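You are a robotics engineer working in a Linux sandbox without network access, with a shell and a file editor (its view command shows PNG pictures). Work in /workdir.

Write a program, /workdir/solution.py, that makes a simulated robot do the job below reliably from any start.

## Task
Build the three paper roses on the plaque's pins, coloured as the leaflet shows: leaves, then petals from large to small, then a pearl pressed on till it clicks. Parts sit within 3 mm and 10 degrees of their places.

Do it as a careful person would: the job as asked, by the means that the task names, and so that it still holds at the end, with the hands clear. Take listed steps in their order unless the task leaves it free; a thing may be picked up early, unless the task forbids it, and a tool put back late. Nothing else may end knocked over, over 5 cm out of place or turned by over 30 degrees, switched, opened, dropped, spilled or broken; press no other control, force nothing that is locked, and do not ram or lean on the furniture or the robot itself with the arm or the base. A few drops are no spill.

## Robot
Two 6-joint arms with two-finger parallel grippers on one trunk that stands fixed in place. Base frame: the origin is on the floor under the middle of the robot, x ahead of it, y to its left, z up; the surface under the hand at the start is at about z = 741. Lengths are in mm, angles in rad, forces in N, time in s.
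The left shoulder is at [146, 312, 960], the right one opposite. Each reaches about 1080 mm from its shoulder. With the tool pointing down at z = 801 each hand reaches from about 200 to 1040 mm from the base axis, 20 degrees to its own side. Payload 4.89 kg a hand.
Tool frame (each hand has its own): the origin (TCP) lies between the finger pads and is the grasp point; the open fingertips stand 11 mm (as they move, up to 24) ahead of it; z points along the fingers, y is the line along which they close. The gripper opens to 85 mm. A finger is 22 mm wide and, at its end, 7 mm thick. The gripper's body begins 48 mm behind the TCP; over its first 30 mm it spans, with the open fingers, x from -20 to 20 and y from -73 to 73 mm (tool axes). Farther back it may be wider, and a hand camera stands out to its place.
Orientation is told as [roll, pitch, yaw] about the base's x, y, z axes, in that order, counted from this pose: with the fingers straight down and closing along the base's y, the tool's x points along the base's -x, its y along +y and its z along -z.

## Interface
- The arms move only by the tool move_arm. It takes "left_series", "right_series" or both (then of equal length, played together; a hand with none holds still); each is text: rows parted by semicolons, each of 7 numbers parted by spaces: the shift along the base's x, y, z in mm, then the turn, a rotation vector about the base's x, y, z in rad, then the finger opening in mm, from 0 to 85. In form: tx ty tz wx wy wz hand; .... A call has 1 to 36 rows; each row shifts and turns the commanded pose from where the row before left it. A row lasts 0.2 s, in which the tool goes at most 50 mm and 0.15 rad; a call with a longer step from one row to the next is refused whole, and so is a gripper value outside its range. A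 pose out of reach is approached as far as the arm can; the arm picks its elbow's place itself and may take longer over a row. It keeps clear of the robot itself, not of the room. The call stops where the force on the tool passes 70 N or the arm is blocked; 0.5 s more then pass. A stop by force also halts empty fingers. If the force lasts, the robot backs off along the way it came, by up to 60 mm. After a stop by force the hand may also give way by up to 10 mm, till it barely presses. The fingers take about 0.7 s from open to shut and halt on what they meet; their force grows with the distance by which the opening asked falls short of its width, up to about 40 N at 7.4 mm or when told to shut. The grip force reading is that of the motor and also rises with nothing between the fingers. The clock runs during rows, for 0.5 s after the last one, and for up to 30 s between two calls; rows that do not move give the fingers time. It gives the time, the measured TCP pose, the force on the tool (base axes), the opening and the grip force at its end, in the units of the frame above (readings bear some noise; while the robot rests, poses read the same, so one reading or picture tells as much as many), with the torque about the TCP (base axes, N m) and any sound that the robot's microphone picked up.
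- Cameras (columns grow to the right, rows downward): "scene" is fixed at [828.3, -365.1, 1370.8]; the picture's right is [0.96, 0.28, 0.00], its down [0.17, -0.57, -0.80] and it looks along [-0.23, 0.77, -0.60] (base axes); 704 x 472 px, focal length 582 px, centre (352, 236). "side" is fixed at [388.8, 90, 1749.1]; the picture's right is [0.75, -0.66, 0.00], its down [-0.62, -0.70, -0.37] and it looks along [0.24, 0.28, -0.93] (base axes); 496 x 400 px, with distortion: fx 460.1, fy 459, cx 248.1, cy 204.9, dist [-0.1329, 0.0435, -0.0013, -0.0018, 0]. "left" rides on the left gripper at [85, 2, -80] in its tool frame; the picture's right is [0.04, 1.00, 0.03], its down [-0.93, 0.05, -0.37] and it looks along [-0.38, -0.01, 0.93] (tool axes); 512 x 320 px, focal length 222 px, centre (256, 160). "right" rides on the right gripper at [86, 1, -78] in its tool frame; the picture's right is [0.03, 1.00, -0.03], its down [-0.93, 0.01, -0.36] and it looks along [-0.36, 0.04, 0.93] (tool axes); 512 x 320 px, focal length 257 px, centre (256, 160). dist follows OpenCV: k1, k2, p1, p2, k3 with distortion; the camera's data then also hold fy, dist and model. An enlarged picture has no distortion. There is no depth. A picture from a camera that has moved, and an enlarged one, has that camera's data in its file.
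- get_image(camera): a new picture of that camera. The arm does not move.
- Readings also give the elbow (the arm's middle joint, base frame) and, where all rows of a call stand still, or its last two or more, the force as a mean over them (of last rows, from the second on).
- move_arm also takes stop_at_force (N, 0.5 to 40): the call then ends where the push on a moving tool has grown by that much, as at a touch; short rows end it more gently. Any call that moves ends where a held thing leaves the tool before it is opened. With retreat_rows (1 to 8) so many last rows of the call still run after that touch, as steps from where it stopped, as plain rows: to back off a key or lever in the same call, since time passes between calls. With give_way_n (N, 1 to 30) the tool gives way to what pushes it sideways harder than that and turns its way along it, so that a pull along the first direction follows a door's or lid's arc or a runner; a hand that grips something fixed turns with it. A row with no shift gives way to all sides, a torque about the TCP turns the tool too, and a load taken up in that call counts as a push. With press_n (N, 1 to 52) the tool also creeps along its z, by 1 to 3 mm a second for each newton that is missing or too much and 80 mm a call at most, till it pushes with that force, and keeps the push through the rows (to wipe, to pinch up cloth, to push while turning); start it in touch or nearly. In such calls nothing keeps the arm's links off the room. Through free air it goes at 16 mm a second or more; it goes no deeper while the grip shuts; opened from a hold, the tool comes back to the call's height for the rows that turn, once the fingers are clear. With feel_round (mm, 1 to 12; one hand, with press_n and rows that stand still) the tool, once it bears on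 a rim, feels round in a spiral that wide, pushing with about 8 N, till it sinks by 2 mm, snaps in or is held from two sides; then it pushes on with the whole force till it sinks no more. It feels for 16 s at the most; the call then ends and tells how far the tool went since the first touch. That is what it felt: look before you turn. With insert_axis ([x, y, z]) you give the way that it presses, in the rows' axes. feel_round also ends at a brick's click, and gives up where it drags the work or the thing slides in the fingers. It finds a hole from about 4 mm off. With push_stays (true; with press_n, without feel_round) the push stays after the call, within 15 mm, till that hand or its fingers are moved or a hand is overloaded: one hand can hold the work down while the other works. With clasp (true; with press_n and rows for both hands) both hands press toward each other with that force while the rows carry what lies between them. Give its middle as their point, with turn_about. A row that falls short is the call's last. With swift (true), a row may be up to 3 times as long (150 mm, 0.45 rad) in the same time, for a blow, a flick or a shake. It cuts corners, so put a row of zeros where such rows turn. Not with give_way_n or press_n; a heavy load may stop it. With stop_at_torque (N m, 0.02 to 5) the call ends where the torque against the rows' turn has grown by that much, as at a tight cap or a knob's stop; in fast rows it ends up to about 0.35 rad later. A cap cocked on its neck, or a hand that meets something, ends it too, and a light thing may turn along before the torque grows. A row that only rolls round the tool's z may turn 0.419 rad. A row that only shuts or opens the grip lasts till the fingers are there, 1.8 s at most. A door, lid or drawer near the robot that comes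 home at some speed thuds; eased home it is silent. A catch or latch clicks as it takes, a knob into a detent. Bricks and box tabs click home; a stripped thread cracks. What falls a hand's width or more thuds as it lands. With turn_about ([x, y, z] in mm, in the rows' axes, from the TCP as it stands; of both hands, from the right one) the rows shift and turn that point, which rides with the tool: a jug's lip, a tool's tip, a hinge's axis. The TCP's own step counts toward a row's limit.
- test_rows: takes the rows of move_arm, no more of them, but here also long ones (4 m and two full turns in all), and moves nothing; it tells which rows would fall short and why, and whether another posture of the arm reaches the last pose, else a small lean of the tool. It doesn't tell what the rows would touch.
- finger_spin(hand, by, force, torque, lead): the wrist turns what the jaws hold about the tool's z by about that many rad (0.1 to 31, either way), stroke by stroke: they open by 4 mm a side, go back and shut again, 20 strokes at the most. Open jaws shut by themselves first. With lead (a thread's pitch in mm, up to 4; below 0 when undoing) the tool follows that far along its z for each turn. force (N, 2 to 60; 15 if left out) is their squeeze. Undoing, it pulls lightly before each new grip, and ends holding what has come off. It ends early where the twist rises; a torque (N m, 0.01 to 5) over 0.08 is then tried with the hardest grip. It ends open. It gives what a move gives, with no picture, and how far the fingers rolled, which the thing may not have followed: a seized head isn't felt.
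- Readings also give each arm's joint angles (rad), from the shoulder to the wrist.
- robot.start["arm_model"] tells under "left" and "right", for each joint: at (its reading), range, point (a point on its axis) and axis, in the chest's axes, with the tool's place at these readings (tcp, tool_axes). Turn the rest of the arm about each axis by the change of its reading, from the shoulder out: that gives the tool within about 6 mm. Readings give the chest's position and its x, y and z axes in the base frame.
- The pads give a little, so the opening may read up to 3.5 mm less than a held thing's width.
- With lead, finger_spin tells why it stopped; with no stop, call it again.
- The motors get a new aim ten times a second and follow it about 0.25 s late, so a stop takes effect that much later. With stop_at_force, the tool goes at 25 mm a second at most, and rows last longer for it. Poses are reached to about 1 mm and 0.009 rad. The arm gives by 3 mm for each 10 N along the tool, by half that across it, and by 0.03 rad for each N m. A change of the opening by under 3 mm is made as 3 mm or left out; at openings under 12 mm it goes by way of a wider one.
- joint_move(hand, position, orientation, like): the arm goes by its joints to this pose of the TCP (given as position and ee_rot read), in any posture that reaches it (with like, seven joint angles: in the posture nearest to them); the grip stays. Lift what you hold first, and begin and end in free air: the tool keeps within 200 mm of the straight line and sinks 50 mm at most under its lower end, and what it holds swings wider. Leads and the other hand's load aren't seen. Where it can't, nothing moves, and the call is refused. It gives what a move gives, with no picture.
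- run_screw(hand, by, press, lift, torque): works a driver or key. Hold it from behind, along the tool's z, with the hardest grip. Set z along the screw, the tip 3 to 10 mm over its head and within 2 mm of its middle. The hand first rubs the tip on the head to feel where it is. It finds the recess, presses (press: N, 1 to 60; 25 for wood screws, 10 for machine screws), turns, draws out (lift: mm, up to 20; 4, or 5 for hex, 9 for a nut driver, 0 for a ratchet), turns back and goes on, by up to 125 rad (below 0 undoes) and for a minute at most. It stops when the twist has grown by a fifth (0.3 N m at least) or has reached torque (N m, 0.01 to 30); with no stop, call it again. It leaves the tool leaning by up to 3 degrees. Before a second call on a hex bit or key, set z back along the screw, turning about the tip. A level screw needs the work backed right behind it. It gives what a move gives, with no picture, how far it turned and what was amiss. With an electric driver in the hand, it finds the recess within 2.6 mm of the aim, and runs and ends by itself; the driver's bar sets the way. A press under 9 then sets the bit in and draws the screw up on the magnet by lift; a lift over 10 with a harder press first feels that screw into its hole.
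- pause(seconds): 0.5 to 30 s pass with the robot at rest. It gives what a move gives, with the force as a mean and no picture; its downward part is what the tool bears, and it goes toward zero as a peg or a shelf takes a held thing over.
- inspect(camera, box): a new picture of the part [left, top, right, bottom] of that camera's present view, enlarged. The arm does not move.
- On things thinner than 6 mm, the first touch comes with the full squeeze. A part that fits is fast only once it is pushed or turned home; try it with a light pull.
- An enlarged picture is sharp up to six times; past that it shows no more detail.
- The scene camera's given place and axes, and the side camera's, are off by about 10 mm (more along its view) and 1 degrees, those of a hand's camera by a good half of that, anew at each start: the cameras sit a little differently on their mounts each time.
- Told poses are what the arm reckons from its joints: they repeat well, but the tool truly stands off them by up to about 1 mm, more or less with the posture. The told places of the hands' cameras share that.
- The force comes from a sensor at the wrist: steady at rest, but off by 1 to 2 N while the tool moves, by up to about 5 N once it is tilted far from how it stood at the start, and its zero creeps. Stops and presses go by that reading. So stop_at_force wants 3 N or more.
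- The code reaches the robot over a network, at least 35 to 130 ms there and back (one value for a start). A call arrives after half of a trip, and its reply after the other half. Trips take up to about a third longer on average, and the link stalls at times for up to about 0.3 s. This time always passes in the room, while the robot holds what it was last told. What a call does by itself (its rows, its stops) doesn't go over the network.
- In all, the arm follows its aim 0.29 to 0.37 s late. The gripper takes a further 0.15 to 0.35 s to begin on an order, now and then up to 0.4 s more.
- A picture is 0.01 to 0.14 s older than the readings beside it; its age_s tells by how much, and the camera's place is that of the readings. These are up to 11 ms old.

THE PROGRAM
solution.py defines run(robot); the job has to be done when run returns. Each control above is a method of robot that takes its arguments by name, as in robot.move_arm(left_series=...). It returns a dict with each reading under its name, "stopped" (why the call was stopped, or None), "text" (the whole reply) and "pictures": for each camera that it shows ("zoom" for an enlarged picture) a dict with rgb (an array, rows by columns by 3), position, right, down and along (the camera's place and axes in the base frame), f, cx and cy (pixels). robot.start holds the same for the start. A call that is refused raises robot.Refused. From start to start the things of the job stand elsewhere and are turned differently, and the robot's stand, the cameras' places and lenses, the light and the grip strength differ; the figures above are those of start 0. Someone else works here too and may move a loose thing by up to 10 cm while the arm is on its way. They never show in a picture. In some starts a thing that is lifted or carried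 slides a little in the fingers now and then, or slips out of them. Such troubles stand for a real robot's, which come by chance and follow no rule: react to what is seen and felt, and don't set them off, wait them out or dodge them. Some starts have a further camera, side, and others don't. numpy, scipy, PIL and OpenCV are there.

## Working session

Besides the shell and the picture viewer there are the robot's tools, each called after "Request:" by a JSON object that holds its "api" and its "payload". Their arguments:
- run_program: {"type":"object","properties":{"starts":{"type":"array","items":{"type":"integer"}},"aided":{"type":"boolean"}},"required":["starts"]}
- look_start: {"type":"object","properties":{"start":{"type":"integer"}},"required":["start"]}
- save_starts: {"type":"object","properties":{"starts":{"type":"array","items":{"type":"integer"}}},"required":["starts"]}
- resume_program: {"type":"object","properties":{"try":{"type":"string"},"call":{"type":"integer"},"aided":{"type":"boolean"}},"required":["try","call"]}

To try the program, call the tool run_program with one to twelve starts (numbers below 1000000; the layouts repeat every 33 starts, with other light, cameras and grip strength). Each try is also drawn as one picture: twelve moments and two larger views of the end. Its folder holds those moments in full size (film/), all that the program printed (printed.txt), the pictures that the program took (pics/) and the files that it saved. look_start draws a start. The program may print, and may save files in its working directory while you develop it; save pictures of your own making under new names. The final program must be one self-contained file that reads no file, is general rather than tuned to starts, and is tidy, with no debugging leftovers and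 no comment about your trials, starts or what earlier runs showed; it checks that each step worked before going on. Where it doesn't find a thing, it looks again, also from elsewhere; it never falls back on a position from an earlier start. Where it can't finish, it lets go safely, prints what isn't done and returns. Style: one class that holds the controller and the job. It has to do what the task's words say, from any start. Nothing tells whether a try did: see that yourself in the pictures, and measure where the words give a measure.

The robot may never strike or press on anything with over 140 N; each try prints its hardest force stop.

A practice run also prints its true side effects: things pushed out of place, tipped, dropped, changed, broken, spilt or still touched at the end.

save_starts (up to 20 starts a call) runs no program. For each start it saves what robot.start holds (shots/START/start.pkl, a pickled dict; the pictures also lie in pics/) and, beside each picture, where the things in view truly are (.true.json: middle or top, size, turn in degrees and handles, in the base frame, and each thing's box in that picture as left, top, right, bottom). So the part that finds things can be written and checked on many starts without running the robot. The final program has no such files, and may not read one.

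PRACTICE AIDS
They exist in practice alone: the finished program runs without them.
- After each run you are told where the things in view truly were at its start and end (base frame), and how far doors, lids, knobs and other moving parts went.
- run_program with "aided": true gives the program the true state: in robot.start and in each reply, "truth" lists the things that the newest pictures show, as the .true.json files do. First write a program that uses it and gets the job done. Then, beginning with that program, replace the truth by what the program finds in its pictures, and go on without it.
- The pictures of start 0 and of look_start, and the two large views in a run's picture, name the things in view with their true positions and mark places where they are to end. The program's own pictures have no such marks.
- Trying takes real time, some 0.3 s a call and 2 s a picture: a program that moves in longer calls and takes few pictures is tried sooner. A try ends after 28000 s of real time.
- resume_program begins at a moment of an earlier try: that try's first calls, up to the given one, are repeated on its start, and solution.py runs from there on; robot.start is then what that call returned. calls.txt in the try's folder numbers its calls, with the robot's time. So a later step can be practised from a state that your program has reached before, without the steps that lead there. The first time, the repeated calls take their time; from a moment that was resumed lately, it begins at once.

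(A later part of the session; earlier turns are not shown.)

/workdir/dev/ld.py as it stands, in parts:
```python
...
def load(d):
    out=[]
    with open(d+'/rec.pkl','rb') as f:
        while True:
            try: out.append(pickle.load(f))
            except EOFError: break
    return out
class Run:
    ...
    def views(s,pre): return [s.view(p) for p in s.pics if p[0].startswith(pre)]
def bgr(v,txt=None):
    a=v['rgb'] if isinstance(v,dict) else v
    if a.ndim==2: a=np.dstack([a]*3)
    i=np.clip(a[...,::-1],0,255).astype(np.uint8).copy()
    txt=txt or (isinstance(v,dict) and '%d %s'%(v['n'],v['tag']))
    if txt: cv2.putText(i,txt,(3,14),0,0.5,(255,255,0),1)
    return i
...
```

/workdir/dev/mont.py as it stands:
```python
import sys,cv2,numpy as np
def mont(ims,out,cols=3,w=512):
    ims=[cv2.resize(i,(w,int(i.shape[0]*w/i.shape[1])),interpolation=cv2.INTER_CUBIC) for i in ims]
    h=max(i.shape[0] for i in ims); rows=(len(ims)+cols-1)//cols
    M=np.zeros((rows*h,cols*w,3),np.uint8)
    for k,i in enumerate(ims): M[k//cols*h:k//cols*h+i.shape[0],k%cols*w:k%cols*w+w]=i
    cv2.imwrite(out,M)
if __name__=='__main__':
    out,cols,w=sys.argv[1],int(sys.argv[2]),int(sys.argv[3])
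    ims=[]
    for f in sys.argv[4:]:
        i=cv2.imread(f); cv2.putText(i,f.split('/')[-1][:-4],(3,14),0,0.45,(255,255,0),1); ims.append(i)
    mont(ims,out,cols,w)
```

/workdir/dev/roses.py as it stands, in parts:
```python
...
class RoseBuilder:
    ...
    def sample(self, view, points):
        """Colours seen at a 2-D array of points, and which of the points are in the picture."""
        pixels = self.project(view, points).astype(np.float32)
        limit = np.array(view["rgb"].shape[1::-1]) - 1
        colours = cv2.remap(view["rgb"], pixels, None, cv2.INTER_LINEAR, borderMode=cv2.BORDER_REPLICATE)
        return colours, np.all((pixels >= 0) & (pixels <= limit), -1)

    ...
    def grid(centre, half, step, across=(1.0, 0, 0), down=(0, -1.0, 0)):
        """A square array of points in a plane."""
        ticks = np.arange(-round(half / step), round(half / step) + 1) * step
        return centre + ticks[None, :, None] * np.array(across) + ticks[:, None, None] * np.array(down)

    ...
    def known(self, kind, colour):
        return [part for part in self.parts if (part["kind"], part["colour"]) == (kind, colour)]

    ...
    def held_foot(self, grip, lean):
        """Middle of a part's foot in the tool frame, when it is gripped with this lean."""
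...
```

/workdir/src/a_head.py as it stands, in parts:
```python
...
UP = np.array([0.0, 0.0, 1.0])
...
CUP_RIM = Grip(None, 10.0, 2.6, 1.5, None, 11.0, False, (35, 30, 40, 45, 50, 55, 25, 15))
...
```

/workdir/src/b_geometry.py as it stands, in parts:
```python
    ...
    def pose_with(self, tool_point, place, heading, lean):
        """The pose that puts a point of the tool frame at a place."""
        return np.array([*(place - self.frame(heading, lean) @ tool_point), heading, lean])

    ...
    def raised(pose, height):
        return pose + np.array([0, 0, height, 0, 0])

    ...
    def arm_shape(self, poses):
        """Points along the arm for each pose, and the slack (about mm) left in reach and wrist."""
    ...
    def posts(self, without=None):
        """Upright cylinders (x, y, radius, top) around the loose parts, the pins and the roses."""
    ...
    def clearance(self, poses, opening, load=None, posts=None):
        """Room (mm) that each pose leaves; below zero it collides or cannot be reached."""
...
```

```bash
cd /workdir && cat src/f_parts.py src/g_handling.py src/h_job.py
```

```text
    # ------------------------------------------------------------------ finding parts

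    @staticmethod
    def colour_name(tint):
        """Name of a colour given as shares of white."""
        hue, saturation, _ = cv2.cvtColor(np.float32([[tint]]), cv2.COLOR_RGB2HSV)[0, 0]
        if saturation < 0.25:
            return "white"
        return min(HUES, key=lambda name: abs((hue - HUES[name] + 180) % 360 - 180))

    def rim_shape(self, kind, spin):
        """Outline of a leaf ring or petal cup, told from the middle of its foot."""
        kind = KINDS[kind]
        angles = np.linspace(0, 360, 120, endpoint=False) + 1.5
        notch = abs(self.wrap(angles * kind.petals)) / 180
        radii = kind.radius - kind.notch * notch ** kind.roundness
        return [self.scale * (radii[:, None] * self.level(angles + spin + kind.twist) + (kind.height - 1) * UP)]

    def pearl_shape(self, eye, foot, axis):
        """Outline, seen from the eye, of a pearl whose dome points along the axis."""
        sides = np.linalg.svd(axis[None])[2][1:]
        ring = self.circle(1)[::2, :2] @ sides
        middle = UP * (PEARL_LENGTH / 2 if abs(axis[2]) > 0.7 else 6.1)
        body = self.scale * np.vstack([middle + (along - PEARL_LENGTH / 2) * axis + radius * ring
                                       for along, radius in PEARL_PROFILE])
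        outline = body[ConvexHull(body @ np.linalg.svd((foot - eye)[None])[2][1:].T).vertices]
        outline = np.vstack([outline, outline[0]])
        way = np.r_[0, np.cumsum(np.linalg.norm(np.diff(outline, axis=0), axis=1))]
        return [np.stack([np.interp(np.linspace(0, way[-1], 80), way, c) for c in outline.T], 1)]

    def lying_axis(self, direction):
        return self.level(direction) * np.cos(np.radians(PEARL_SLOPE)) + UP * np.sin(np.radians(PEARL_SLOPE))

    def ring_colour(self, view, centre, span):
        rings = np.array([centre + self.circle(radius)[::3] for radius in np.linspace(*span, 5)])
        return np.median(self.sample(view, rings)[0].reshape(-1, 3), 0) + 2

    def stands_out(self, view, place, outline, colour):
        """Share of an outline along which the colour is inside it but not outside."""
        outward = self.level(self.bearing(outline))
        rgb, seen = self.sample(view, np.array([place + outline + way * outward for way in (-2.2, 2.5, 5)]))
        shares = (rgb + 2) / (rgb + 2).sum(2, keepdims=True)
        unlike = np.linalg.norm(shares - colour / colour.sum(), axis=2)
        return np.mean(np.clip((unlike[1:].max(0) - unlike[0] - 0.01) / 0.04, 0, 1) * seen[2])

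    def spot(self, view, centre, half, step=0.7):
        """All parts that a picture shows in a square around a centre, at that centre's height."""
        points = self.grid(centre + 9 * UP, half, step)
        rgb, seen = self.sample(view, points)
        edges = self.edges(rgb, 1.3) * ndimage.binary_erosion(seen, iterations=4)
        slant = (centre - view["place"]) / (centre - view["place"])[2]
        found = []
        for name, kind in KINDS.items():
            if name == "pearl":
                axes = [UP, *(self.lying_axis(turn) for turn in range(0, 360, 20))]
                outlines = [self.pearl_shape(view["place"], centre, axis)[0] for axis in axes]
            else:
                spins = np.linspace(0, 360 / kind.petals, int(kind.notch * 1.3) + 2, endpoint=False)
                outlines = [self.rim_shape(name, spin)[0] for spin in spins]
            flat = [(line - (line[:, 2:] - 9) * slant)[:, :2] * [1, -1] / step for line in outlines]
            scores = np.array([self.outline_scores(edges, [line]) for line in flat])
            best = scores.max(0)
            for row, column in np.argwhere((best == ndimage.maximum_filter(best, 15)) & (best > 0.17)):
                place = points[row, column] - 9 * UP
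                colour = self.ring_colour(view, place + 6 * UP, (0.3 * kind.radius, 0.7 * kind.radius))
                outline = outlines[scores[:, row, column].argmax()]
                found.append({"kind": name, "colour": self.colour_name(colour / self.white), "place": place,
                              "score": best[row, column] * self.stands_out(view, place, outline, colour)})
        return list(filter(self.plausible, found))

    def plausible(self, part):
        colours = {"leaf": ["green"], "pearl": ["white"]}.get(part["kind"], ROSE_COLOURS)
        point = np.r_[part["place"] + 9 * UP, 1]
        return (part["score"] > (0.22 if part["kind"] == "pearl" else 0.1) and part["colour"] in colours
                and all((faces @ point).max() > -6 for faces in self.solids)
                and np.linalg.norm((self.pins - part["place"])[:, :2], axis=1).min() > 12)

    @staticmethod
    def apart(one, other):
        """Whether two finds can be different parts."""
        radii = [KINDS[part["kind"]].radius for part in (one, other)]
        return np.linalg.norm((one["place"] - other["place"])[:2]) > max(radii) + 0.3 * min(radii)

    def ground(self, place):
        """The point of the table, or of the plaque, under a place."""
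        return np.array([*place[:2], self.seat(0) if self.plaque_distance(place) < 0 else self.table])

    def missing(self, kind, colour):
        """How many parts of a kind and colour are neither built in nor known to lie somewhere."""
        layer = list(KINDS).index(kind)
        wanted = sum(count <= layer and self.colour_for(pin, kind) == colour for pin, count in enumerate(self.built))
        return wanted - len(self.known(kind, colour))

    def known(self, kind, colour):
        return [part for part in self.parts if (part["kind"], part["colour"]) == (kind, colour)]

    def colour_for(self, pin, kind):
        return {"leaf": "green", "pearl": "white"}.get(kind, self.colours[pin])

    def scan(self, centre, heading=None):
        """Look at a stretch of the table from above and renew what is known of the parts there."""
        def shown(part):
            ring = part["place"] + self.circle(KINDS[part["kind"]].radius + 12)
            return self.sample(view, ring[None])[1].all() and abs(ring - centre).max() < 190

        centre = np.array([*centre[:2], self.table])
        self.go_to_see(centre, 360, heading=heading)
        view = self.zoom(centre, 135)
        finds = self.spot(view, centre, 190) + [{**part, "score": 0.3} for part in self.parts if shown(part)]
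        self.parts = [part for part in self.parts if not shown(part)]
        doubts = 0
        for part in sorted(finds, key=lambda find: -find["score"] * KINDS[find["kind"]].radius ** 0.5):
            if not all(self.apart(part, other) for other in self.parts):
                continue
            if part["score"] < 0.42:
                if doubts == 4 or self.missing(part["kind"], part["colour"]) < 1:
                    continue
                if not self.examine(part):
                    doubts += 1
                    continue
            self.parts.append(part)

    def search(self, enough=lambda: False, heading=None):
        """Scan the table all around the plaque."""
        for ahead, left in ((-1, -1), (-1, 0), (-1, 1), (0, 1), (1, 1), (1, 0), (0, 0), (0, -1), (1, -1)):
            if enough():
                return
            self.scan(self.near_plaque(175 * ahead, 190 * left - 15), heading)

    def fit(self, view, place, shapes, reach, blur=1.5):
        """Which of several shapes lies best near a place: (score, its place, its index)."""
        results = [self.match(view, place, shape, reach, blur) for shape in shapes]
        index = int(np.argmax([score for score, _ in results]))
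        return results[index][0], self.on_level(view, results[index][1], place[2]), index

    def fit_ring(self, kind, place, reach):
        """Close look at a leaf ring or cup: (score, middle of its foot, spin)."""
        view = self.zoom(place + 6 * UP, KINDS[kind].radius + reach + 2)
        hub, place = self.fit_disc(view, kind, place, reach)
        spins = np.arange(0, 360 / KINDS[kind].petals, 2)
        rim, _, index = self.fit(view, place, [self.rim_shape(kind, spin) for spin in spins], 1.5, 3.0)
        return min(hub, rim), place, spins[index]

    def fit_disc(self, view, kind, place, reach):
        """Fit the round top of an upright part, a hub or a pearl's cap: (score, middle of its foot)."""
        discs = [PEARL_CAP] if kind == "pearl" else [(HOLE_RADIUS, HUB_HEIGHT), (HUB_RADIUS, HUB_HEIGHT)]
        shapes = [[self.scale * self.circle(size * radius, height) for radius, height in discs]
                  for size in (0.96, 0.98, 1, 1.02, 1.04)]
        return self.fit(view, place, shapes, reach)[:2]

    def fit_pearl(self, place, reach):
        """Close look at a pearl: (score, place, direction of its dome or None where it stands)."""
        view = self.zoom(place + 7 * UP, 14 + reach)
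        standing = self.fit_disc(view, "pearl", place, reach)
        turns = np.arange(0, 360, 10)
        for finer in (np.arange(-8, 9, 2), 0):
            shapes = [self.pearl_shape(view["place"], place, self.lying_axis(turn)) for turn in turns]
            score, found, index = self.fit(view, place, shapes, reach, 2.0)
            turns = turns[index] + finer
        return (*standing, None) if standing[0] > score else (score, found, float(turns))

    def examine(self, part, reach=10.0):
        """Renew a part's place and turn from an enlarged picture; tells whether it is there."""
        place = self.ground(part["place"])
        if part["kind"] == "pearl":
            score, place, turn = self.fit_pearl(place, reach)
        else:
            score, place, turn = self.fit_ring(part["kind"], place, reach)
        there = score > (0.36 if part["kind"] == "pearl" else 0.28)
        if there:
            part.update(place=place, turn=turn)
        return there

    # ------------------------------------------------------------------ gripping

    def held_foot(self, grip, lean):
        """Middle of a part's foot in the tool frame, when it is gripped with this lean."""
        angle, side = np.radians(abs(lean)), 1 if lean >= 0 else -1
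        ahead = grip.ahead
        if ahead is None:
            rise, slope = grip.contact * self.scale - grip.clear, max(np.tan(angle), 1e-6)
            ahead = (min(rise / slope, 22 / np.cos(angle) - rise * slope) - rise * slope) / 2
        corner = self.low_corner(grip.width * self.scale, lean)
        return corner + np.array([side * ahead, 0, -grip.clear]) @ self.frame(0, lean)

    def best_pose(self, poses, cost, opening, posts, lifts=(0, 30, 60)):
        """Of several poses the one with the best mix of room and cost; it is also free from above."""
        poses = np.array(poses)
        room = np.min([self.clearance(self.raised(poses, lift), opening, posts=posts) for lift in lifts], 0)
        cost = np.where(room > 0, cost - 4 * np.sqrt(room.clip(0, 16)), np.inf)
        if np.isinf(cost.min()):
            raise Trouble("no room for the hand")
        return poses[cost.argmin()]

    def choose_grip(self, part, grip, headings=HEADINGS, dislike=0.0):
        poses = np.array([self.pose_with(self.held_foot(grip, lean), part["place"], heading, lean)
                          for lean in grip.leans for heading in headings])
        cost = abs(poses[:, 3] - 60) / 40 + abs(poses[:, 4] - grip.leans[0]) / 3
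        cost += np.tile(np.zeros(len(headings)) + dislike, len(grip.leans))
        return self.best_pose(poses, cost, grip.width * self.scale + grip.spare, self.posts(part))

    def load_shape(self):
        """Points around the held part, as balls of the tool frame."""
        ring = self.circle(KINDS[self.held["part"]["kind"]].width * self.scale / 2, 4)[::6]
        points = np.vstack([ring, ring * [0.5, 0.5, 0], [0, 0, 0]]) @ self.frame(0, self.held["lean"])
        return np.c_[self.held["foot"] + points, np.zeros(len(points))]

    def pick(self, part, grip, pose):
        """Take a part and lift it."""
        foot, width = self.held_foot(grip, pose[4]), grip.width * self.scale
        turn = part["turn"]
        self.opening = max(width + grip.spare, 2.2 * KINDS[part["kind"]].radius + 10)
        self.travel(self.raised(pose, 32))
        if not self.examine(part):
            raise Trouble("the part is no longer where it was seen")
        if (turn is None) != (part["turn"] is None) or turn is not None and abs(
                self.wrap(part["turn"] - turn, 360 / max(KINDS[part["kind"]].petals, 1))) > 12:
            raise Trouble("the part has turned")
        place = part["place"]
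        self.set_fingers(width + grip.spare)
        self.settle(foot, place + 20 * UP, 0.8)
        touched = self.lower(foot, place[2] + (2.5 if grip.feel else 0), step=4)
        if grip.feel and not touched:
            self.settle(foot, place + 2.5 * UP, 0.45)
            touched = self.lower(foot, place[2] - 4, 3, 0.5)
        if touched:
            if self.where(foot)[2] > place[2] + 2.5:
                raise Trouble("the fingers met something too high")
            if part["kind"] != "leaf":
                self.rise(0.4)
        elif part["kind"] == "pearl":
            self.settle(foot, place, 0.45)
        foot = (place - self.position) @ self.axes * [1, 0, 1]
        self.set_fingers(width - grip.squeeze)
        if self.reading["left_gripper_force"] < 6:
            self.set_fingers(width + 3)
            self.set_fingers(width - grip.squeeze - 1)
        self.check_grip()
        self.held = {"part": part, "grip": grip, "foot": foot, "lean": pose[4]}
        self.parts = [other for other in self.parts if other is not part]
        self.rise(6, 3)
        self.rise(self.table + 24 - place[2])
        self.check_grip()

    def free_spots(self, near, radius):
        """Places of the bare table around the plaque, the nearest first."""
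        spots = np.array([self.near_plaque(ahead, left)
                          for ahead in range(-190, 191, 20) for left in range(-220, 181, 20)])
        posts = self.posts()
        room = (np.linalg.norm(spots[:, None, :2] - posts[:, :2], axis=2) - posts[:, 2]).min(1)
        room = np.minimum(room, self.plaque_distance(spots, with_blocks=True))
        for faces in self.solids:
            room = np.minimum(room, (spots @ faces[:, :3].T + faces[:, 3]).max(1) - 50)
        spots = spots[room > radius]
        return spots[np.argsort(np.linalg.norm((spots - near)[:, :2], axis=1))]

    def plan_put_down(self, kind, grip, lean, headings=HEADINGS, dislike=0.0):
        """A pose in which the fingers, at this lean, touch a free spot of the table."""
        width = grip.width * self.scale
        spots = self.free_spots(self.near_plaque(-130, -60), KINDS[kind].radius + 28)[:24]
        poses = np.array([self.pose_with(self.low_corner(width, lean), spot, heading, lean)
                          for spot in spots for heading in headings])
        cost = np.add.outer(np.arange(len(spots)) / 5, abs(np.array(headings) - self.pose[3]) / 30 + dislike)
        return self.best_pose(poses, cost.ravel(), width + grip.spare, self.posts())

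    def put_down(self, pose):
        """Set the held part on the table."""
        part, grip, foot = self.held["part"], self.held["grip"], self.held["foot"]
        width = grip.width * self.scale
        corner = self.low_corner(width, pose[4])
        self.travel(self.raised(pose, 22), self.load_shape(), 30)
        if self.lower(corner, self.table + 7, step=3) or self.lower(corner, self.table - 4, 3, 0.5):
            self.rise(0.4)
        part["place"] = self.ground(self.where(foot))
        self.parts.append(part)
        self.let_go(grip.spare)
        self.rise(35)

    def let_go(self, spare):
        self.held = None
        self.set_fingers(min(85, self.reading["left_opening"] + spare))

    # ------------------------------------------------------------------ pearls

    def stand_pearl(self, part):
        """Stand a lying pearl on its hole; where the hand can't get at it so, first lay it elsewhere."""
        headings = np.array([(part["turn"] + 180) % 360 + lap + extra
                             for lap in (-360, 0, 360) for extra in (0, -5, 5, -10, 10)])
        try:
            pose = self.choose_grip(part, PEARL_TIPPING, headings, abs(self.wrap(headings - part["turn"] - 180)))
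            upright = self.plan_put_down("pearl", PEARL_TIPPING, pose[4] - 90 + PEARL_SLOPE)
        except Trouble:
            self.relay_pearl(part)
            return
        self.pick(part, PEARL_TIPPING, pose)
        self.put_down(upright)

    def relay_pearl(self, part):
        """Lay a pearl on a free spot with its hole pointing where the fingers can well point."""
        headings = np.arange(-20, 420, 5)
        askew = abs(self.wrap(headings - part["turn"], 180))
        pose = self.choose_grip(part, PEARL_CARRYING, headings, np.minimum(askew, 110 - askew) / 2)
        self.pick(part, PEARL_CARRYING, pose)
        hole = self.wrap(part["turn"] + 180 - pose[3])
        if self.reading["left_opening"] < 14 * self.scale:
            hole = 180 * round(hole / 180)
        dislike = abs(self.wrap(headings + hole - 75)) / 3
        self.put_down(self.plan_put_down("pearl", PEARL_CARRYING, pose[4], headings, dislike))

    def press_pearl(self, pin):
        """Press on the pearl with shut fingers, harder and harder, until it clicks."""
        tip = np.array([0, 0, self.finger_tip(0)])
        top = np.array([*self.pins[pin, :2], self.seat(4) + PEARL_LENGTH * self.scale])
        poses = np.array([self.pose_with(tip, top + 12 * UP, heading, lean)
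                          for heading in HEADINGS for lean in (0, 4, 8, 12)])
        pose = self.best_pose(poses, abs(poses[:, 3] - self.pose[3]) / 40 + 2 * poses[:, 4], 0, self.posts())
        self.set_fingers(0)
        self.travel(pose)
        self.settle(tip, top + 12 * UP, 1.0)
        if not self.lower(tip, top[2] - 3):
            self.rise(30)
            raise Trouble("no pearl is felt on the pin")
        for _ in range(30):
            if "snap" in self.heard or abs(self.reading["left_wrist_force"][2]) > 56:
                break
            if self.follow([self.raised(self.pose, -1.5)], rest=1):
                break
        self.rise(45)
        return "snap" in self.heard

    # ------------------------------------------------------------------ threading

    def sight_pin(self, pin):
        """Renew a pin's place from close by, since the plaque has some play."""
        tip = self.pins[pin]
        view = self.zoom(tip, 14)
        length = min(20, tip[2] - self.seat(self.built[pin]))
        score, found, _ = self.fit(view, tip, [self.pin_shape(view, tip, length)], 2.5, 1.0)
        if score > 0.22:
            self.pins[pin] = found

    def sight_held(self, kind, foot, reach):
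        """Where a held part's foot truly is in the tool frame; None if it does not show upright."""
        place = self.where(foot)
        view = self.zoom(place + 8 * UP, 10 + reach)
        score, place = self.fit_disc(view, kind, place, reach)
        return (place - self.position) @ self.axes if score > 0.25 else None

    def thread(self, pin):
        """Lower the held part over a pin and let go of it there."""
        kind, grip, foot = self.held["part"]["kind"], self.held["grip"], self.held["foot"]
        layer, lean, width = self.built[pin], self.pose[4], grip.width * self.scale
        seat = np.array([*self.pins[pin, :2], self.seat(layer)])
        posts = self.posts()
        others = posts[np.linalg.norm(posts[:, :2] - seat[:2], axis=1) > 1]
        poses = np.array([self.pose_with(foot, seat + 4 * UP, heading, lean) for heading in HEADINGS])
        behind = np.c_[-(KINDS[kind].radius + 16) * self.level(poses[:, 3]), np.zeros((len(poses), 2))]
        waiting = self.raised(poses + behind, self.pins[pin, 2] + 6 - seat[2])
        load = self.load_shape()
        cost = abs(poses[:, 3] - self.pose[3]) / 40 + 100 * (self.clearance(waiting, width, load) < 3)
        pose = self.best_pose(poses, cost, width + 8, others)
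        self.travel(waiting[list(HEADINGS).index(pose[3])], load, 30)
        self.sight_pin(pin)
        self.heard = ""
        for attempt in range(4):
            tip = self.pins[pin] + np.r_[self.random.normal(size=2), 0] * 0.3 * attempt
            self.settle(foot, tip + 8 * UP, 1.5)
            foot = self.sight_held(kind, foot, 8)
            if foot is None:
                raise Trouble("the part has shifted in the fingers")
            self.settle(foot, tip + 3 * UP, 0.45)
            self.lower(foot, tip[2] - 6, step=1)
            if self.where(foot)[2] < tip[2] - 3.5:
                break
            self.rise(8)
            self.check_grip()
        else:
            raise Trouble("the part does not go over the pin")
        self.lower(foot, seat[2] + 0.5, 4, 3)
        self.let_go(5 if kind == "leaf" else 8)
        self.rise(self.pins[pin, 2] + 28 - self.where(foot)[2])

    def seat_error(self, pin, kind, layer):
        """Look from the side how far the topmost part on a pin lies above this layer's seat."""
        seat = np.array([*self.pins[pin, :2], self.seat(layer)])
        self.go_to_see(seat + 10 * UP, 210, off_axis=12, slant=30)
        view = self.zoom(seat + 12 * UP, 22)
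        score, error = max((self.fit_disc(view, kind, seat + error * UP, 1.0)[0], error)
                           for error in np.arange(-6, self.pins[pin, 2] - seat[2], 1.5))
        return error if score > 0.3 else None

    # ------------------------------------------------------------------ the job

    def fetch(self, kind, colour, pin):
        """Go and look at a loose part of a kind and colour; it is searched for where none is known."""
        def cost(part):
            failures = sum(np.linalg.norm(part["place"] - place) < 15 for place in self.tried)
            return np.linalg.norm(part["place"] - self.pins[pin]) + 300 * failures

        for heading in (None, 130):
            self.search(lambda: self.known(kind, colour), heading)
        if not self.known(kind, colour):
            raise Trouble(f"no {colour} one is to be seen")
        part = min(self.known(kind, colour), key=cost)
        self.tried.append(part["place"])
        return self.revisit(part)

    def revisit(self, part):
        """Look at a part and its neighbours again; returns its new record."""
        self.scan(part["place"], 70)
        for other in self.known(part["kind"], part["colour"]):
            if np.linalg.norm((other["place"] - part["place"])[:2]) < 15 and self.examine(other):
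                return other
        raise Trouble("the part is no longer where it was seen")

    def take_ring(self, part):
        kind = KINDS[part["kind"]]
        grip = LEAF_HUB if part["kind"] == "leaf" else CUP_RIM._replace(width=kind.width)
        steps = np.arange(-120 // kind.step, 420 // kind.step, 1 if kind.step < 20 else 1 / 4)
        dislike = 25 * abs(self.wrap(steps, 1)) + self.random.uniform(0, 1, len(steps))
        self.pick(part, grip, self.choose_grip(part, grip, part["turn"] + (steps + 0.5) * kind.step, dislike))

    def take_pearl(self, part):
        for _ in range(4):
            if part["turn"] is None:
                self.pick(part, PEARL_UPRIGHT, self.choose_grip(part, PEARL_UPRIGHT))
                return
            self.stand_pearl(part)
            part = self.revisit(part)
        raise Trouble("the pearl does not stand")

    def add_layer(self, pin, kind):
        part = self.fetch(kind, self.colour_for(pin, kind), pin)
        (self.take_pearl if kind == "pearl" else self.take_ring)(part)
        self.thread(pin)
        layer = self.built[pin]
        self.built[pin] += 1
        error = self.seat_error(pin, kind, layer)
        if error is None or not -3.1 < error < 4.6:
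            self.built[pin] = layer
            raise Trouble("the part is not seen on its seat")
        if kind == "pearl" and not self.press_pearl(pin):
            print("no click")

    def recover(self):
        here = self.where(np.array([0, 0, 20.0]))
        if self.held and self.reading["left_gripper_force"] > 2.5:
            self.rise(10)
            self.put_down(self.plan_put_down(self.held["part"]["kind"], self.held["grip"], self.held["lean"]))
        else:
            self.let_go(4)
            self.rise(max(0, self.table + 70 - here[2]))
        self.scan(self.position)

    def build(self):
        self.survey()
        for layer, kind in enumerate(KINDS):
            for pin in range(3):
                for _ in range(6):
                    if self.built[pin] != layer:
                        break
                    try:
                        self.add_layer(pin, kind)
                    except Trouble as trouble:
                        print(f"rose {pin + 1}, {kind}: {trouble}")
                        self.recover()
        self.rise(60)
        print("built", self.built)


def run(robot):
    RoseBuilder(robot).build()
```

```bash
cd /workdir && cat dev/build.py dev/rec.py dev/trace.py dev/resume.py dev/ld.py dev/ed.py dev/show.py; cat /tmp/t1.py; ls runs/027_start10; cat runs/027_start10/printed.txt | head -80
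```

```text
import glob,sys
src=''.join(open(f).read() for f in sorted(glob.glob('/workdir/src/*.py')))
open('/workdir/dev/roses.py','w').write(src)
if len(sys.argv)>1:
    tail=''.join('\n'+open(f).read() for f in sys.argv[1:] if f!='final')
    open('/workdir/solution.py','w').write(src.rstrip()+'\n'+tail)

import pickle as _pk, sys as _sys
class Rec:
    def __init__(s, robot):
        s.r = robot; s.start = robot.start; s.Refused = robot.Refused; s.tag = ''; s.f = open('rec.pkl', 'wb'); s.truth = robot.start.get('truth', []); s.n = 0
        _pk.dump(('start', '', {}, robot.start), s.f)
    def __getattr__(s, name):
        def call(**kw):
            r = getattr(s.r, name)(**kw); s.n += 1
            _pk.dump((name, s.tag, kw, r), s.f); s.f.flush()
            if r.get('truth'): s.truth = r['truth']
            return r
        return call
_log = None
def log(*a):
    global _log
    if _log is None: _log = open('log.txt', 'w')
    print(*[np.round(x, 2) if isinstance(x, (np.ndarray, float)) else x for x in a], file=_log, flush=True)

def _short(x):
    if isinstance(x, dict): return '{%s %s %s %s}' % (x.get('kind'), x.get('colour'), _short(x.get('place')), _short(x.get('turn', ''))) if 'kind' in x else 'view'
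    if isinstance(x, np.ndarray): return '[' + ' '.join('%.1f' % v for v in x.ravel()) + ']' if x.size <= 9 else 'arr'
    if isinstance(x, (float, np.floating)): return '%.2f' % x
    if isinstance(x, Grip): return 'G%.0f/%.0f' % (x.width, x.spare)
    if isinstance(x, (tuple, list)): return '(' + ' '.join(map(_short, x)) + ')' if len(x) < 5 else 'list'
    return str(x)[:60]
_sc = []
def _wrap(name):
    f = getattr(RoseBuilder, name)
    def g(self, *a, **k):
        old = self.robot.tag; self.robot.tag = name
        if name == 'add_layer': log('=====', self.robot.n, *a)
        try:
            r = f(self, *a, **k)
        except Trouble as e:
            log(self.robot.n, name, 'TROUBLE', e); raise
        finally: self.robot.tag = old
        extra = ''
        if name in ('settle', 'lower'): extra = 'err ' + _short(self.where(a[0]) - a[1] if name == 'settle' else self.where(a[0])[2] - a[1]); a = a[1:]
        if name in ('set_fingers', 'pick'): extra = '%.1f %.1fN' % (self.reading['left_opening'], self.reading['left_gripper_force'])
        if name == 'fit' and old == 'seat_error':
            _sc.append('%d' % (100 * r[0])); return r
        if name == 'fit': extra = 'd' + _short((r[1] - a[1])[:2]); a = (old, a[3])
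        if name == 'scan': extra = len(self.parts)
        if name == 'fit' and old == 'examine': _sc.append('%d' % (100 * r[0])); return r
        if name in ('examine', 'seat_error', 'sight_held') and self.robot.truth:
            p = a[0]['place'] + [0, 0, 6] if name == 'examine' else np.r_[self.pins[a[0], :2], self.seat(a[2]) + 6] if name == 'seat_error' else self.where(a[1] if r is None else r) + [0, 0, 6]
            t = min((t for t in self.robot.truth if 'plaque' not in t['name']), key=lambda t: np.linalg.norm(t['centre'] - p)); extra = 'TRUE %s %s yaw %s tilt %s' % (t['name'][:5], _short(t['centre'] - p), t['yaw'], t['tilt'])
        if name in ('seat_error', 'examine'): extra += ' | ' + ' '.join(_sc); _sc.clear()
        if name == 'survey': extra = '\n'.join([str((round(self.table, 1), round(self.scale, 3), self.colours)), *['%s %.2f' % (_short(p), p['score']) for p in self.parts]])
        if name in ('survey', 'add_layer'): _pk.dump({k: v for k, v in self.__dict__.items() if k != 'robot'}, open('state%s.pkl' % ('' if name == 'survey' else self.robot.n), 'wb'))
        log(self.robot.n, name, *map(_short, a), '->', _short(r), extra)
        return r
    setattr(RoseBuilder, name, g)
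for _n in 'survey add_layer scan examine fit pick choose_grip put_down thread sight_pin sight_held seat_error press_pearl settle lower set_fingers'.split():
    if hasattr(RoseBuilder, _n): _wrap(_n)
_follow = RoseBuilder.follow
def _f(self, *a, **k):
    r = _follow(self, *a, **k); s = [l for l in self.reading['text'].split('\n') if 'heard' in l]
    if s or (r and 'as was asked' not in r): log(self.robot.n, '   !!', (r or '')[:100], s, self.reading['left_wrist_force'], self.reading['left_opening'])
    return r
RoseBuilder.follow = _f
def run(robot):
    RoseBuilder(Rec(robot)).build()
"""usage: resume.py statefile [tail files...]: solution.py that skips the survey"""
import sys,pickle,base64,subprocess,zlib
st=pickle.load(open(sys.argv[1],'rb'))
for k in ('reading','mount','heard'): st.pop(k,None)
open('/tmp/_st.py','w').write('''
import base64 as _b, zlib as _z
def _survey(self):
    self.__dict__.update(_pk.loads(_z.decompress(_b.b64decode(%r))))
RoseBuilder.survey = _survey
_init = RoseBuilder.__init__
def _i(self, robot):
    robot.start = {**_pk.loads(_z.decompress(_b.b64decode(%r))), **robot.pause(seconds=0.5), 'pictures': robot.get_image(camera='left')['pictures']}
    _init(self, robot)
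RoseBuilder.__init__ = _i
'''%(base64.b64encode(zlib.compress(pickle.dumps(st))), base64.b64encode(zlib.compress(pickle.dumps({k:v for k,v in pickle.load(open(sys.argv[1].rsplit('/',1)[0]+'/rec.pkl','rb'))[3].items() if k not in('pictures','truth')})))))
subprocess.run(['python3','/workdir/dev/build.py','/workdir/dev/rec.py','/workdir/dev/trace.py','/tmp/_st.py',*sys.argv[2:]])
import sys,pickle,glob,time,cv2,numpy as np
sys.path.insert(0,'/workdir/dev')
from roses import *
from mont import mont
np.set_printoptions(suppress=True,linewidth=200,precision=2)
class F: pass
def load(d):
    out=[]
    with open(d+'/rec.pkl','rb') as f:
        while True:
            try: out.append(pickle.load(f))
            except EOFError: break
    return out
class Run:
    def __init__(s,d):
        s.d=d; s.rec=load(d); r=F(); r.start=s.rec[0][3] if 'left' in s.rec[0][3].get('pictures',{}) and 'arm_model' in s.rec[0][3] else {**pickle.load(open('/workdir/shots/0/start.pkl','rb')),**s.rec[1][3],'pictures':s.rec[2][3]['pictures']}; s.b=RoseBuilder(r); s.pics=[]; rd=r.start; s.T={}
        for i,(name,tag,kw,rep) in enumerate(s.rec):
            if 'left_position' in rep: rd=rep
            for t in rep.get('truth') or []: s.T[(t['name'],tuple(t['centre']))]=t
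            if name in('get_image','inspect'): s.pics.append((tag,kw['camera'],list(rep['pictures'].values())[0],rd,rep.get('truth'),i))
    def view(s,p):
        s.b.reading=p[3]; v=s.b.as_view(p[2],p[3] if p[1]=='left' else None); v['rd']=p[3]; v['tag']=p[0]; v['truth']=p[4]; v['n']=p[5]; return v
    def views(s,pre): return [s.view(p) for p in s.pics if p[0].startswith(pre)]
def bgr(v,txt=None):
    a=v['rgb'] if isinstance(v,dict) else v
    if a.ndim==2: a=np.dstack([a]*3)
    i=np.clip(a[...,::-1],0,255).astype(np.uint8).copy()
    txt=txt or (isinstance(v,dict) and '%d %s'%(v['n'],v['tag']))
    if txt: cv2.putText(i,txt,(3,14),0,0.5,(255,255,0),1)
    return i
def calib18(R):
    b=R.b
    shots=[(p[2],p[3],side) for g in (70,40) for side,p in zip((-1,1),[p for p in R.pics if p[0]=='fing%d'%g][1:])]
    for reach in (16,5): f=b.sight_fingers(shots,reach); m=b.adjust(f,[])
    pl=[t for t in R.T.values() if 'plaque' in t['name']][0]; b.table=pl['foot_top_z'][0]; b.plaque=(np.array([*pl['centre'][:2],b.table+11]),pl['yaw']+180)
    return len(f),m
import re,glob
def find(name):
    for p in sorted(glob.glob('/workdir/src/*.py')):
        s=open(p).read(); m=re.search(r'(    @\w+\n)?    def %s\(.*?\n\n(?=    def |    @|    # ---|\Z|\n)'%name,s,re.S)
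        if m: return p,s,m
    raise KeyError(name)
def put(name,text):
    p,s,m=find(name); open(p,'w').write(s[:m.start()]+(text.strip('\n')+'\n\n' if text.strip() else '')+s[m.end():])
def sub(a,b):
    hits=[p for p in sorted(glob.glob('/workdir/src/*.py')) for _ in range(open(p).read().count(a))]
    assert len(hits)==1,(len(hits),a)
    s=open(hits[0]).read(); open(hits[0],'w').write(s.replace(a,b))
if __name__=='__main__':
    import sys
    for n in sys.argv[1:]: print(find(n)[2].group(0),end='')
import sys; sys.path.insert(0,'/workdir/dev')
from ld import *
R=Run('/workdir/runs/'+sys.argv[1]); ns=[int(x) for x in sys.argv[3:]]
ims=[bgr(R.view(p)) for n in ns for p in R.pics if p[5]==n]
c=int(sys.argv[2]); mont(ims,'/tmp/m.png',c,min(512,1400//c))
import sys; sys.path.insert(0,'/workdir/dev')
from ld import *
ims=[]
for s in (8,10):
    R=Run('/workdir/runs/027_start%d'%s); b=R.b; b.__dict__.update(pickle.load(open(R.d+'/state.pkl','rb')))
    v=R.views('survey')[-1]; foot,ac,up,w=b.leaflet
    ims.append(bgr(b.sample(v,b.grid(foot+w*(0.31*ac+0.16*up),75,0.22,ac,-up))[0][120:560]))
v=R.views('survey')[-16]; ims.append(bgr(v)); ims.append(bgr(np.float32(R.rec[0][3]['pictures']['scene']['rgb'])))
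mont(ims,'/tmp/m.png',2,680)
p=b.known('small','pink')[0]; print(p, b.plaque, b.leaflet); print([round((f@np.r_[p['place'],1]).max()) for f in b.solids])
g=CUP_RIM._replace(width=26)
for lean in (15,35,55):
    P=np.array([b.pose_with(b.held_foot(g,lean),p['place'],h,lean) for h in range(-20,101,20)]); print(lean,b.arm_shape(P)[1].round(),b.clearance(P,36,posts=b.posts(p)).round())
calls.txt
film
film.png
log.txt
pics
printed.txt
rec.pkl
solution.py
state.pkl
state114.pkl
state140.pkl
state167.pkl
state192.pkl
state216.pkl
state239.pkl
state262.pkl
state284.pkl
state308.pkl
state367.pkl
state390.pkl
state467.pkl
state545.pkl
rose 1, small: no room for the hand
rose 1, small: no room for the hand
rose 1, small: no room for the hand
rose 1, small: no room for the hand
rose 1, small: no room for the hand
rose 1, small: no room for the hand
built [3, 5, 5]
```

```bash
cd /workdir && cat > /tmp/t1.py <<'E'
import sys; sys.path.insert(0,'/workdir/dev')
from ld import *
R=Run('/workdir/runs/027_start10'); b=R.b; b.__dict__.update(pickle.load(open(R.d+'/state545.pkl','rb')))
print(b.parts)
p=b.known('small','pink')[0]; print(p, b.plaque, b.leaflet); print([round((f@np.r_[p['place'],1]).max()) for f in b.solids])
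g=CUP_RIM._replace(width=26)
S=b.solids
for lean in (0,15,25,35,45,55,65):
    P=np.array([b.pose_with(b.held_foot(g,lean),p['place'],h,lean) for h in range(-20,101,10)]); print(lean,'reach',b.arm_shape(P)[1].round())
    print('   all  ',b.clearance(P,36,posts=b.posts(p)).round())
    print('   +60  ',b.clearance(b.raised(P,60),36,posts=b.posts(p)).round())
print(b.base,b.upper_arm,b.forearm,b.hand_length,b.wrist_along,b.wrist_across,b.arm_offset)
for t in {t['name']:t for t in R.T.values()}.values(): print(t['name'],t['centre'],t.get('size'),t['yaw'])
E
python3 /tmp/t1.py; grep -n "small" runs/027_start10/log.txt | head -30
```

```text
[{'kind': 'small', 'colour': 'pink', 'place': array([1054.5 ,  395.  ,  738.38]), 'score': np.float32(0.5102466)}, {'kind': 'pearl', 'colour': 'white', 'place': array([916.26,  80.81, 738.38]), 'score': np.float32(0.6743797)}, {'kind': 'pearl', 'colour': 'white', 'place': array([776.7 , 232.68, 738.38]), 'score': np.float32(0.55315477)}]
{'kind': 'small', 'colour': 'pink', 'place': array([1054.5 ,  395.  ,  738.38]), 'score': np.float32(0.5102466)} (array([745.12, 231.55, 751.32]), np.float64(80.71724426315265)) (array([1020.46,  141.91,  738.38]), array([-0.17, -0.99,  0.  ]), array([ 0.48, -0.08,  0.87]), np.float64(451.6092364742236))
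[90, 19, 100, 851, 507, 640]
0 reach [-82. -82. -82. -82. -82. -82. -82. -82. -82. -82. -82. -82. -82.]
   all   [-82. -82. -82. -82. -82. -82. -82. -82. -82. -82. -82. -82. -82.]
   +60   [-87. -87. -87. -87. -87. -87. -87. -87. -87. -87. -87. -87. -87.]
15 reach [-28. -28. -28. -18. -21. -27. -34. -42. -52. -62. -74. -85. -97.]
   all   [-80. -70. -60. -50. -41. -33. -34. -42. -52. -62. -74. -85. -97.]
   +60   [ -80.  -70.  -60.  -50.  -41.  -33.  -37.  -46.  -55.  -66.  -78.  -90. -102.]
25 reach [ -28.  -28.  -28.  -13.   13.    4.   -7.  -20.  -35.  -52.  -71.  -90. -109.]
   all   [ -86.  -70.  -54.  -38.  -23.   -9.   -8.  -20.  -35.  -52.  -71.  -90. -109.]
   +60   [ -86.  -70.  -54.  -38.  -23.   -9.   -8.  -22.  -38.  -55.  -74.  -94. -113.]
35 reach [ -28.  -28.  -28.  -14.   25.   26.   12.   -5.  -25.  -46.  -70.  -95. -121.]
   all   [ -93.  -71.  -50.  -28.   -8.   -6.   -6.   -7.  -25.  -46.  -70.  -95. -121.]
   +60   [ -93.  -71.  -50.  -28.   -8.   10.   13.   -5.  -25.  -47.  -72.  -98. -124.]
45 reach [ -28.  -28.  -28.  -15.   20.   39.   22.    3.  -19.  -44.  -71. -102. -134.]
   all   [ -99.  -73.  -47.  -21.   -5.   -8.   -6.   -5.  -19.  -44.  -71. -102. -134.]
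   +60   [ -99.  -73.  -47.  -21.    5.   17.   16.    6.  -17.  -42.  -71. -103. -136.]
55 reach [ -28.  -28.  -28.  -17.   12.   42.   23.    1.  -21.  -46.  -75. -109. -149.]
   all   [-107.  -77.  -46.  -17.   -7.   -6.   -7.   -6.  -21.  -46.  -75. -109. -149.]
   +60   [-107.  -77.  -46.  -17.   12.   17.   15.    8.  -15.  -41.  -72. -108. -149.]
65 reach [ -28.  -28.  -28.  -20.    3.   28.   11.  -12.  -34.  -55.  -80. -118. -166.]
   all   [-115.  -81.  -47.  -20.   -7.   -7.   -5.  -12.  -34.  -55.  -80. -118. -166.]
   +60   [-115.  -81.  -47.  -20.    3.   14.   12.   -2.  -25.  -47.  -75. -115. -165.]
[ 60.  419.9 959.9] 425.0484873760728 392.0077417745568 242.0899962962685 100.04754999999997 126.95506000000005 133.95990000000003
leaf ring [767.0, 302.0, 755.0] [55.0, 52.0, 9.0] 84.0
large petal cup [756.0, 230.0, 761.0] [50.0, 48.0, 12.0] -34.0
medium petal cup [756.0, 230.0, 767.0] [38.0, 37.0, 13.0] 150.0
small petal cup [743.0, 158.0, 774.0] [27.0, 26.0, 13.0] 167.0
pearl stud [743.0, 158.0, 783.0] [13.0, 13.0, 18.0] 90.0
street lamp [675.0, -121.0, 787.0] [17.0, 17.0, 86.0] -124.0
door plaque [746.0, 232.0, 760.0] [226.0, 88.0, 42.0] -99.0
short shop wall [751.0, -171.0, 784.0] [44.0, 4.0, 79.0] -124.0
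gate panel [798.0, -100.0, 784.0] [55.0, 4.0, 79.0] -124.0
rose leaflet [1116.0, 120.0, 872.0] [424.0, 194.0, 268.0] -99.0
shop sign [720.0, -54.0, 760.0] [65.0, 4.0, 33.0] -124.0
16:79 examine {pearl white [1059.0 334.5 738.4] 260.00} -> True TRUE small [-5.0 59.5 0.6] yaw 40.0 tilt 0 | 27 47 47
26:{small yellow [474.9 40.7 738.4] } 0.72
32:{small purple [956.7 306.8 738.4] } 0.69
90:143 examine {small pink [1054.5 394.5 738.4] 44.00} -> True TRUE small [-0.5 -0.5 0.6] yaw 40.0 tilt 0 | 94 74
248:===== 308 0 small
250:311 examine {small pink [1054.1 394.3 738.4] 36.00} -> True TRUE small [-0.1 -0.3 0.6] yaw 40.0 tilt 0 | 95 84
255:===== 314 0 small
257:317 examine {small pink [1053.9 394.5 738.4] 38.00} -> True TRUE small [0.1 -0.5 0.6] yaw 40.0 tilt 0 | 93 86
262:===== 320 0 small
264:323 examine {small pink [1054.2 394.5 738.4] 38.00} -> True TRUE small [-0.2 -0.5 0.6] yaw 40.0 tilt 0 | 91 86
269:===== 326 0 small
271:329 examine {small pink [1054.0 394.5 738.4] 38.00} -> True TRUE small [0.0 -0.5 0.6] yaw 40.0 tilt 0 | 96 87
276:===== 332 0 small
278:335 examine {small pink [1053.9 394.5 738.4] 34.00} -> True TRUE small [0.1 -0.5 0.6] yaw 40.0 tilt 0 | 96 85
283:===== 338 0 small
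285:341 examine {small pink [1054.0 394.6 738.4] 38.00} -> True TRUE small [-0.0 -0.6 0.6] yaw 40.0 tilt 0 | 95 86
290:===== 344 1 small
292:347 examine {small yellow [476.0 40.9 738.4] 86.00} -> True TRUE small [0.0 0.1 0.6] yaw -92.0 tilt 0 | 95 99
293:347 choose_grip {small yellow [476.0 40.9 738.4] 86.00} G26/10 arr arr -> [471.9 34.2 765.4 59.0 35.0] 
294:349 examine {small yellow [475.8 40.8 738.4] 86.00} -> True TRUE small [0.2 0.2 0.6] yaw -92.0 tilt 0 | 99 95
299:355 pick {small yellow [475.8 40.8 738.4] 86.00} G26/10 [471.9 34.2 765.4 59.0 35.0] -> None 26.0 8.7N
304:359 sight_held small [-9.4 0.0 26.4] 8 -> [-9.3 -0.2 26.5] TRUE small [-0.1 -0.5 0.7] yaw -90.0 tilt 0
310:367 seat_error 1 small 3 -> 1.50 TRUE small [0.1 -0.7 0.2] yaw -87.0 tilt 0 | 9 11 20 68 72 73 24 21 20 13 13 6 0
311:367 add_layer 1 small -> None 
312:===== 367 2 small
314:370 examine {small purple [956.5 306.3 738.4] 80.00} -> True TRUE small [-0.5 -0.3 0.6] yaw 172.0 tilt 0 | 86 96
315:370 choose_grip {small purple [956.5 306.3 738.4] 80.00} G26/10 arr arr -> [951.7 300.0 765.4 53.0 35.0] 
316:372 examine {small purple [956.2 306.2 738.4] 82.00} -> True TRUE small [-0.2 -0.2 0.6] yaw 172.0 tilt 0 | 86 74
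321:379 pick {small purple [956.2 306.2 738.4] 82.00} G26/10 [951.7 300.0 765.4 53.0 35.0] -> None 26.4 11.1N
326:383 sight_held small [-9.5 0.0 26.4] 8 -> [-9.4 -0.2 26.5] TRUE small [0.3 -0.2 0.4] yaw 169.0 tilt 1
```

View /workdir/runs/027_start10/film.png

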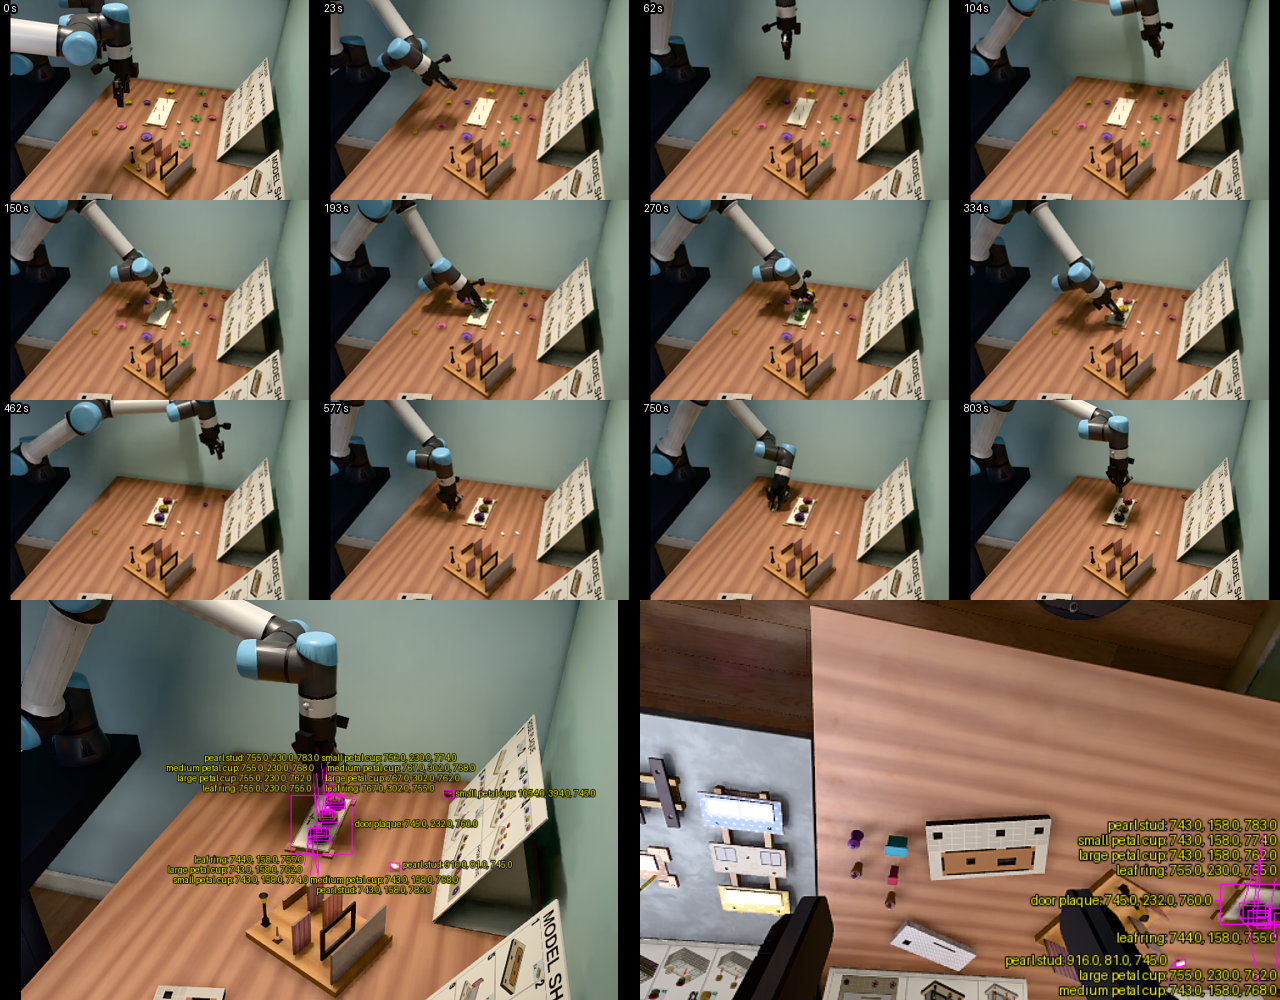

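```bash
cd /workdir && cat > /tmp/t2.py <<'E'
import sys; sys.path.insert(0,'/workdir/dev')
from ld import *
import os
ims=[]
for d in sorted(glob.glob('/workdir/runs/02[3-7]*')):
    if not os.path.exists(d+'/state.pkl'): continue
    R=Run(d); b=R.b; b.__dict__.update(pickle.load(open(d+'/state.pkl','rb')))
    T=[t for t in R.T.values() if 'rose leaflet' in t['name']]
    if not T or not R.views('survey'): continue
    t=T[0]; foot,ac,up,w=b.leaflet
    c=(np.array(t['centre'])-foot); back=np.cross(UP,ac)
    print(d[-12:],t['size'],'w %.0f'%w,'left over %.0f right over %.0f'%(w/2-(t['size'][0]/2-c@ac), w/2-(t['size'][0]/2+c@ac)),'front %.1f'%(c@back-t['size'][1]/2),'slope %.1f'%np.degrees(np.arcsin(up[2])))
    if d.endswith('027_start8') or d.endswith('027_start10') or d.endswith('027_start7')or d.endswith('027_start9'):
        v=R.views('survey')[-1]; ims.append(bgr(b.sample(v,b.grid(foot+w*(0.31*ac+0.16*up),75,0.22,ac,-up))[0][170:510]))
mont(ims,'/tmp/m.png',2,680)
E
python3 /tmp/t2.py; ls shots | tr '\n' ' '
```

```text
s/023_start3 [388.0, 178.0, 245.0] w 407 left over 14 right over 6 front 1.2 slope 61.2
s/023_start4 [443.0, 203.0, 280.0] w 463 left over 13 right over 7 front 3.8 slope 60.0
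s/026_start1 [423.0, 194.0, 267.0] w 440 left over 12 right over 5 front 5.2 slope 59.7
s/026_start5 [396.0, 181.0, 250.0] w 410 left over 8 right over 6 front 3.7 slope 59.4
s/026_start6 [407.0, 186.0, 257.0] w 432 left over 19 right over 6 front 1.9 slope 59.9
/027_start10 [424.0, 194.0, 268.0] w 452 left over 19 right over 9 front 0.9 slope 60.6
/027_start11 [416.0, 191.0, 263.0] w 434 left over 10 right over 8 front 2.9 slope 60.4
/027_start12 [429.0, 197.0, 271.0] w 450 left over 14 right over 8 front 0.9 slope 59.5
s/027_start7 [441.0, 202.0, 279.0] w 460 left over 13 right over 6 front 5.1 slope 59.9
s/027_start8 [437.0, 201.0, 276.0] w 457 left over 13 right over 7 front 3.8 slope 60.1
s/027_start9 [451.0, 207.0, 285.0] w 472 left over 17 right over 4 front 2.0 slope 60.3
0 1 10 11 12 13 14 15 16 17 18 19 2 20 21 22 23 24 25 26 27 28 29 3 30 31 32 33 34 35 36 37 38 39 4 5 6 7 8 9 
```

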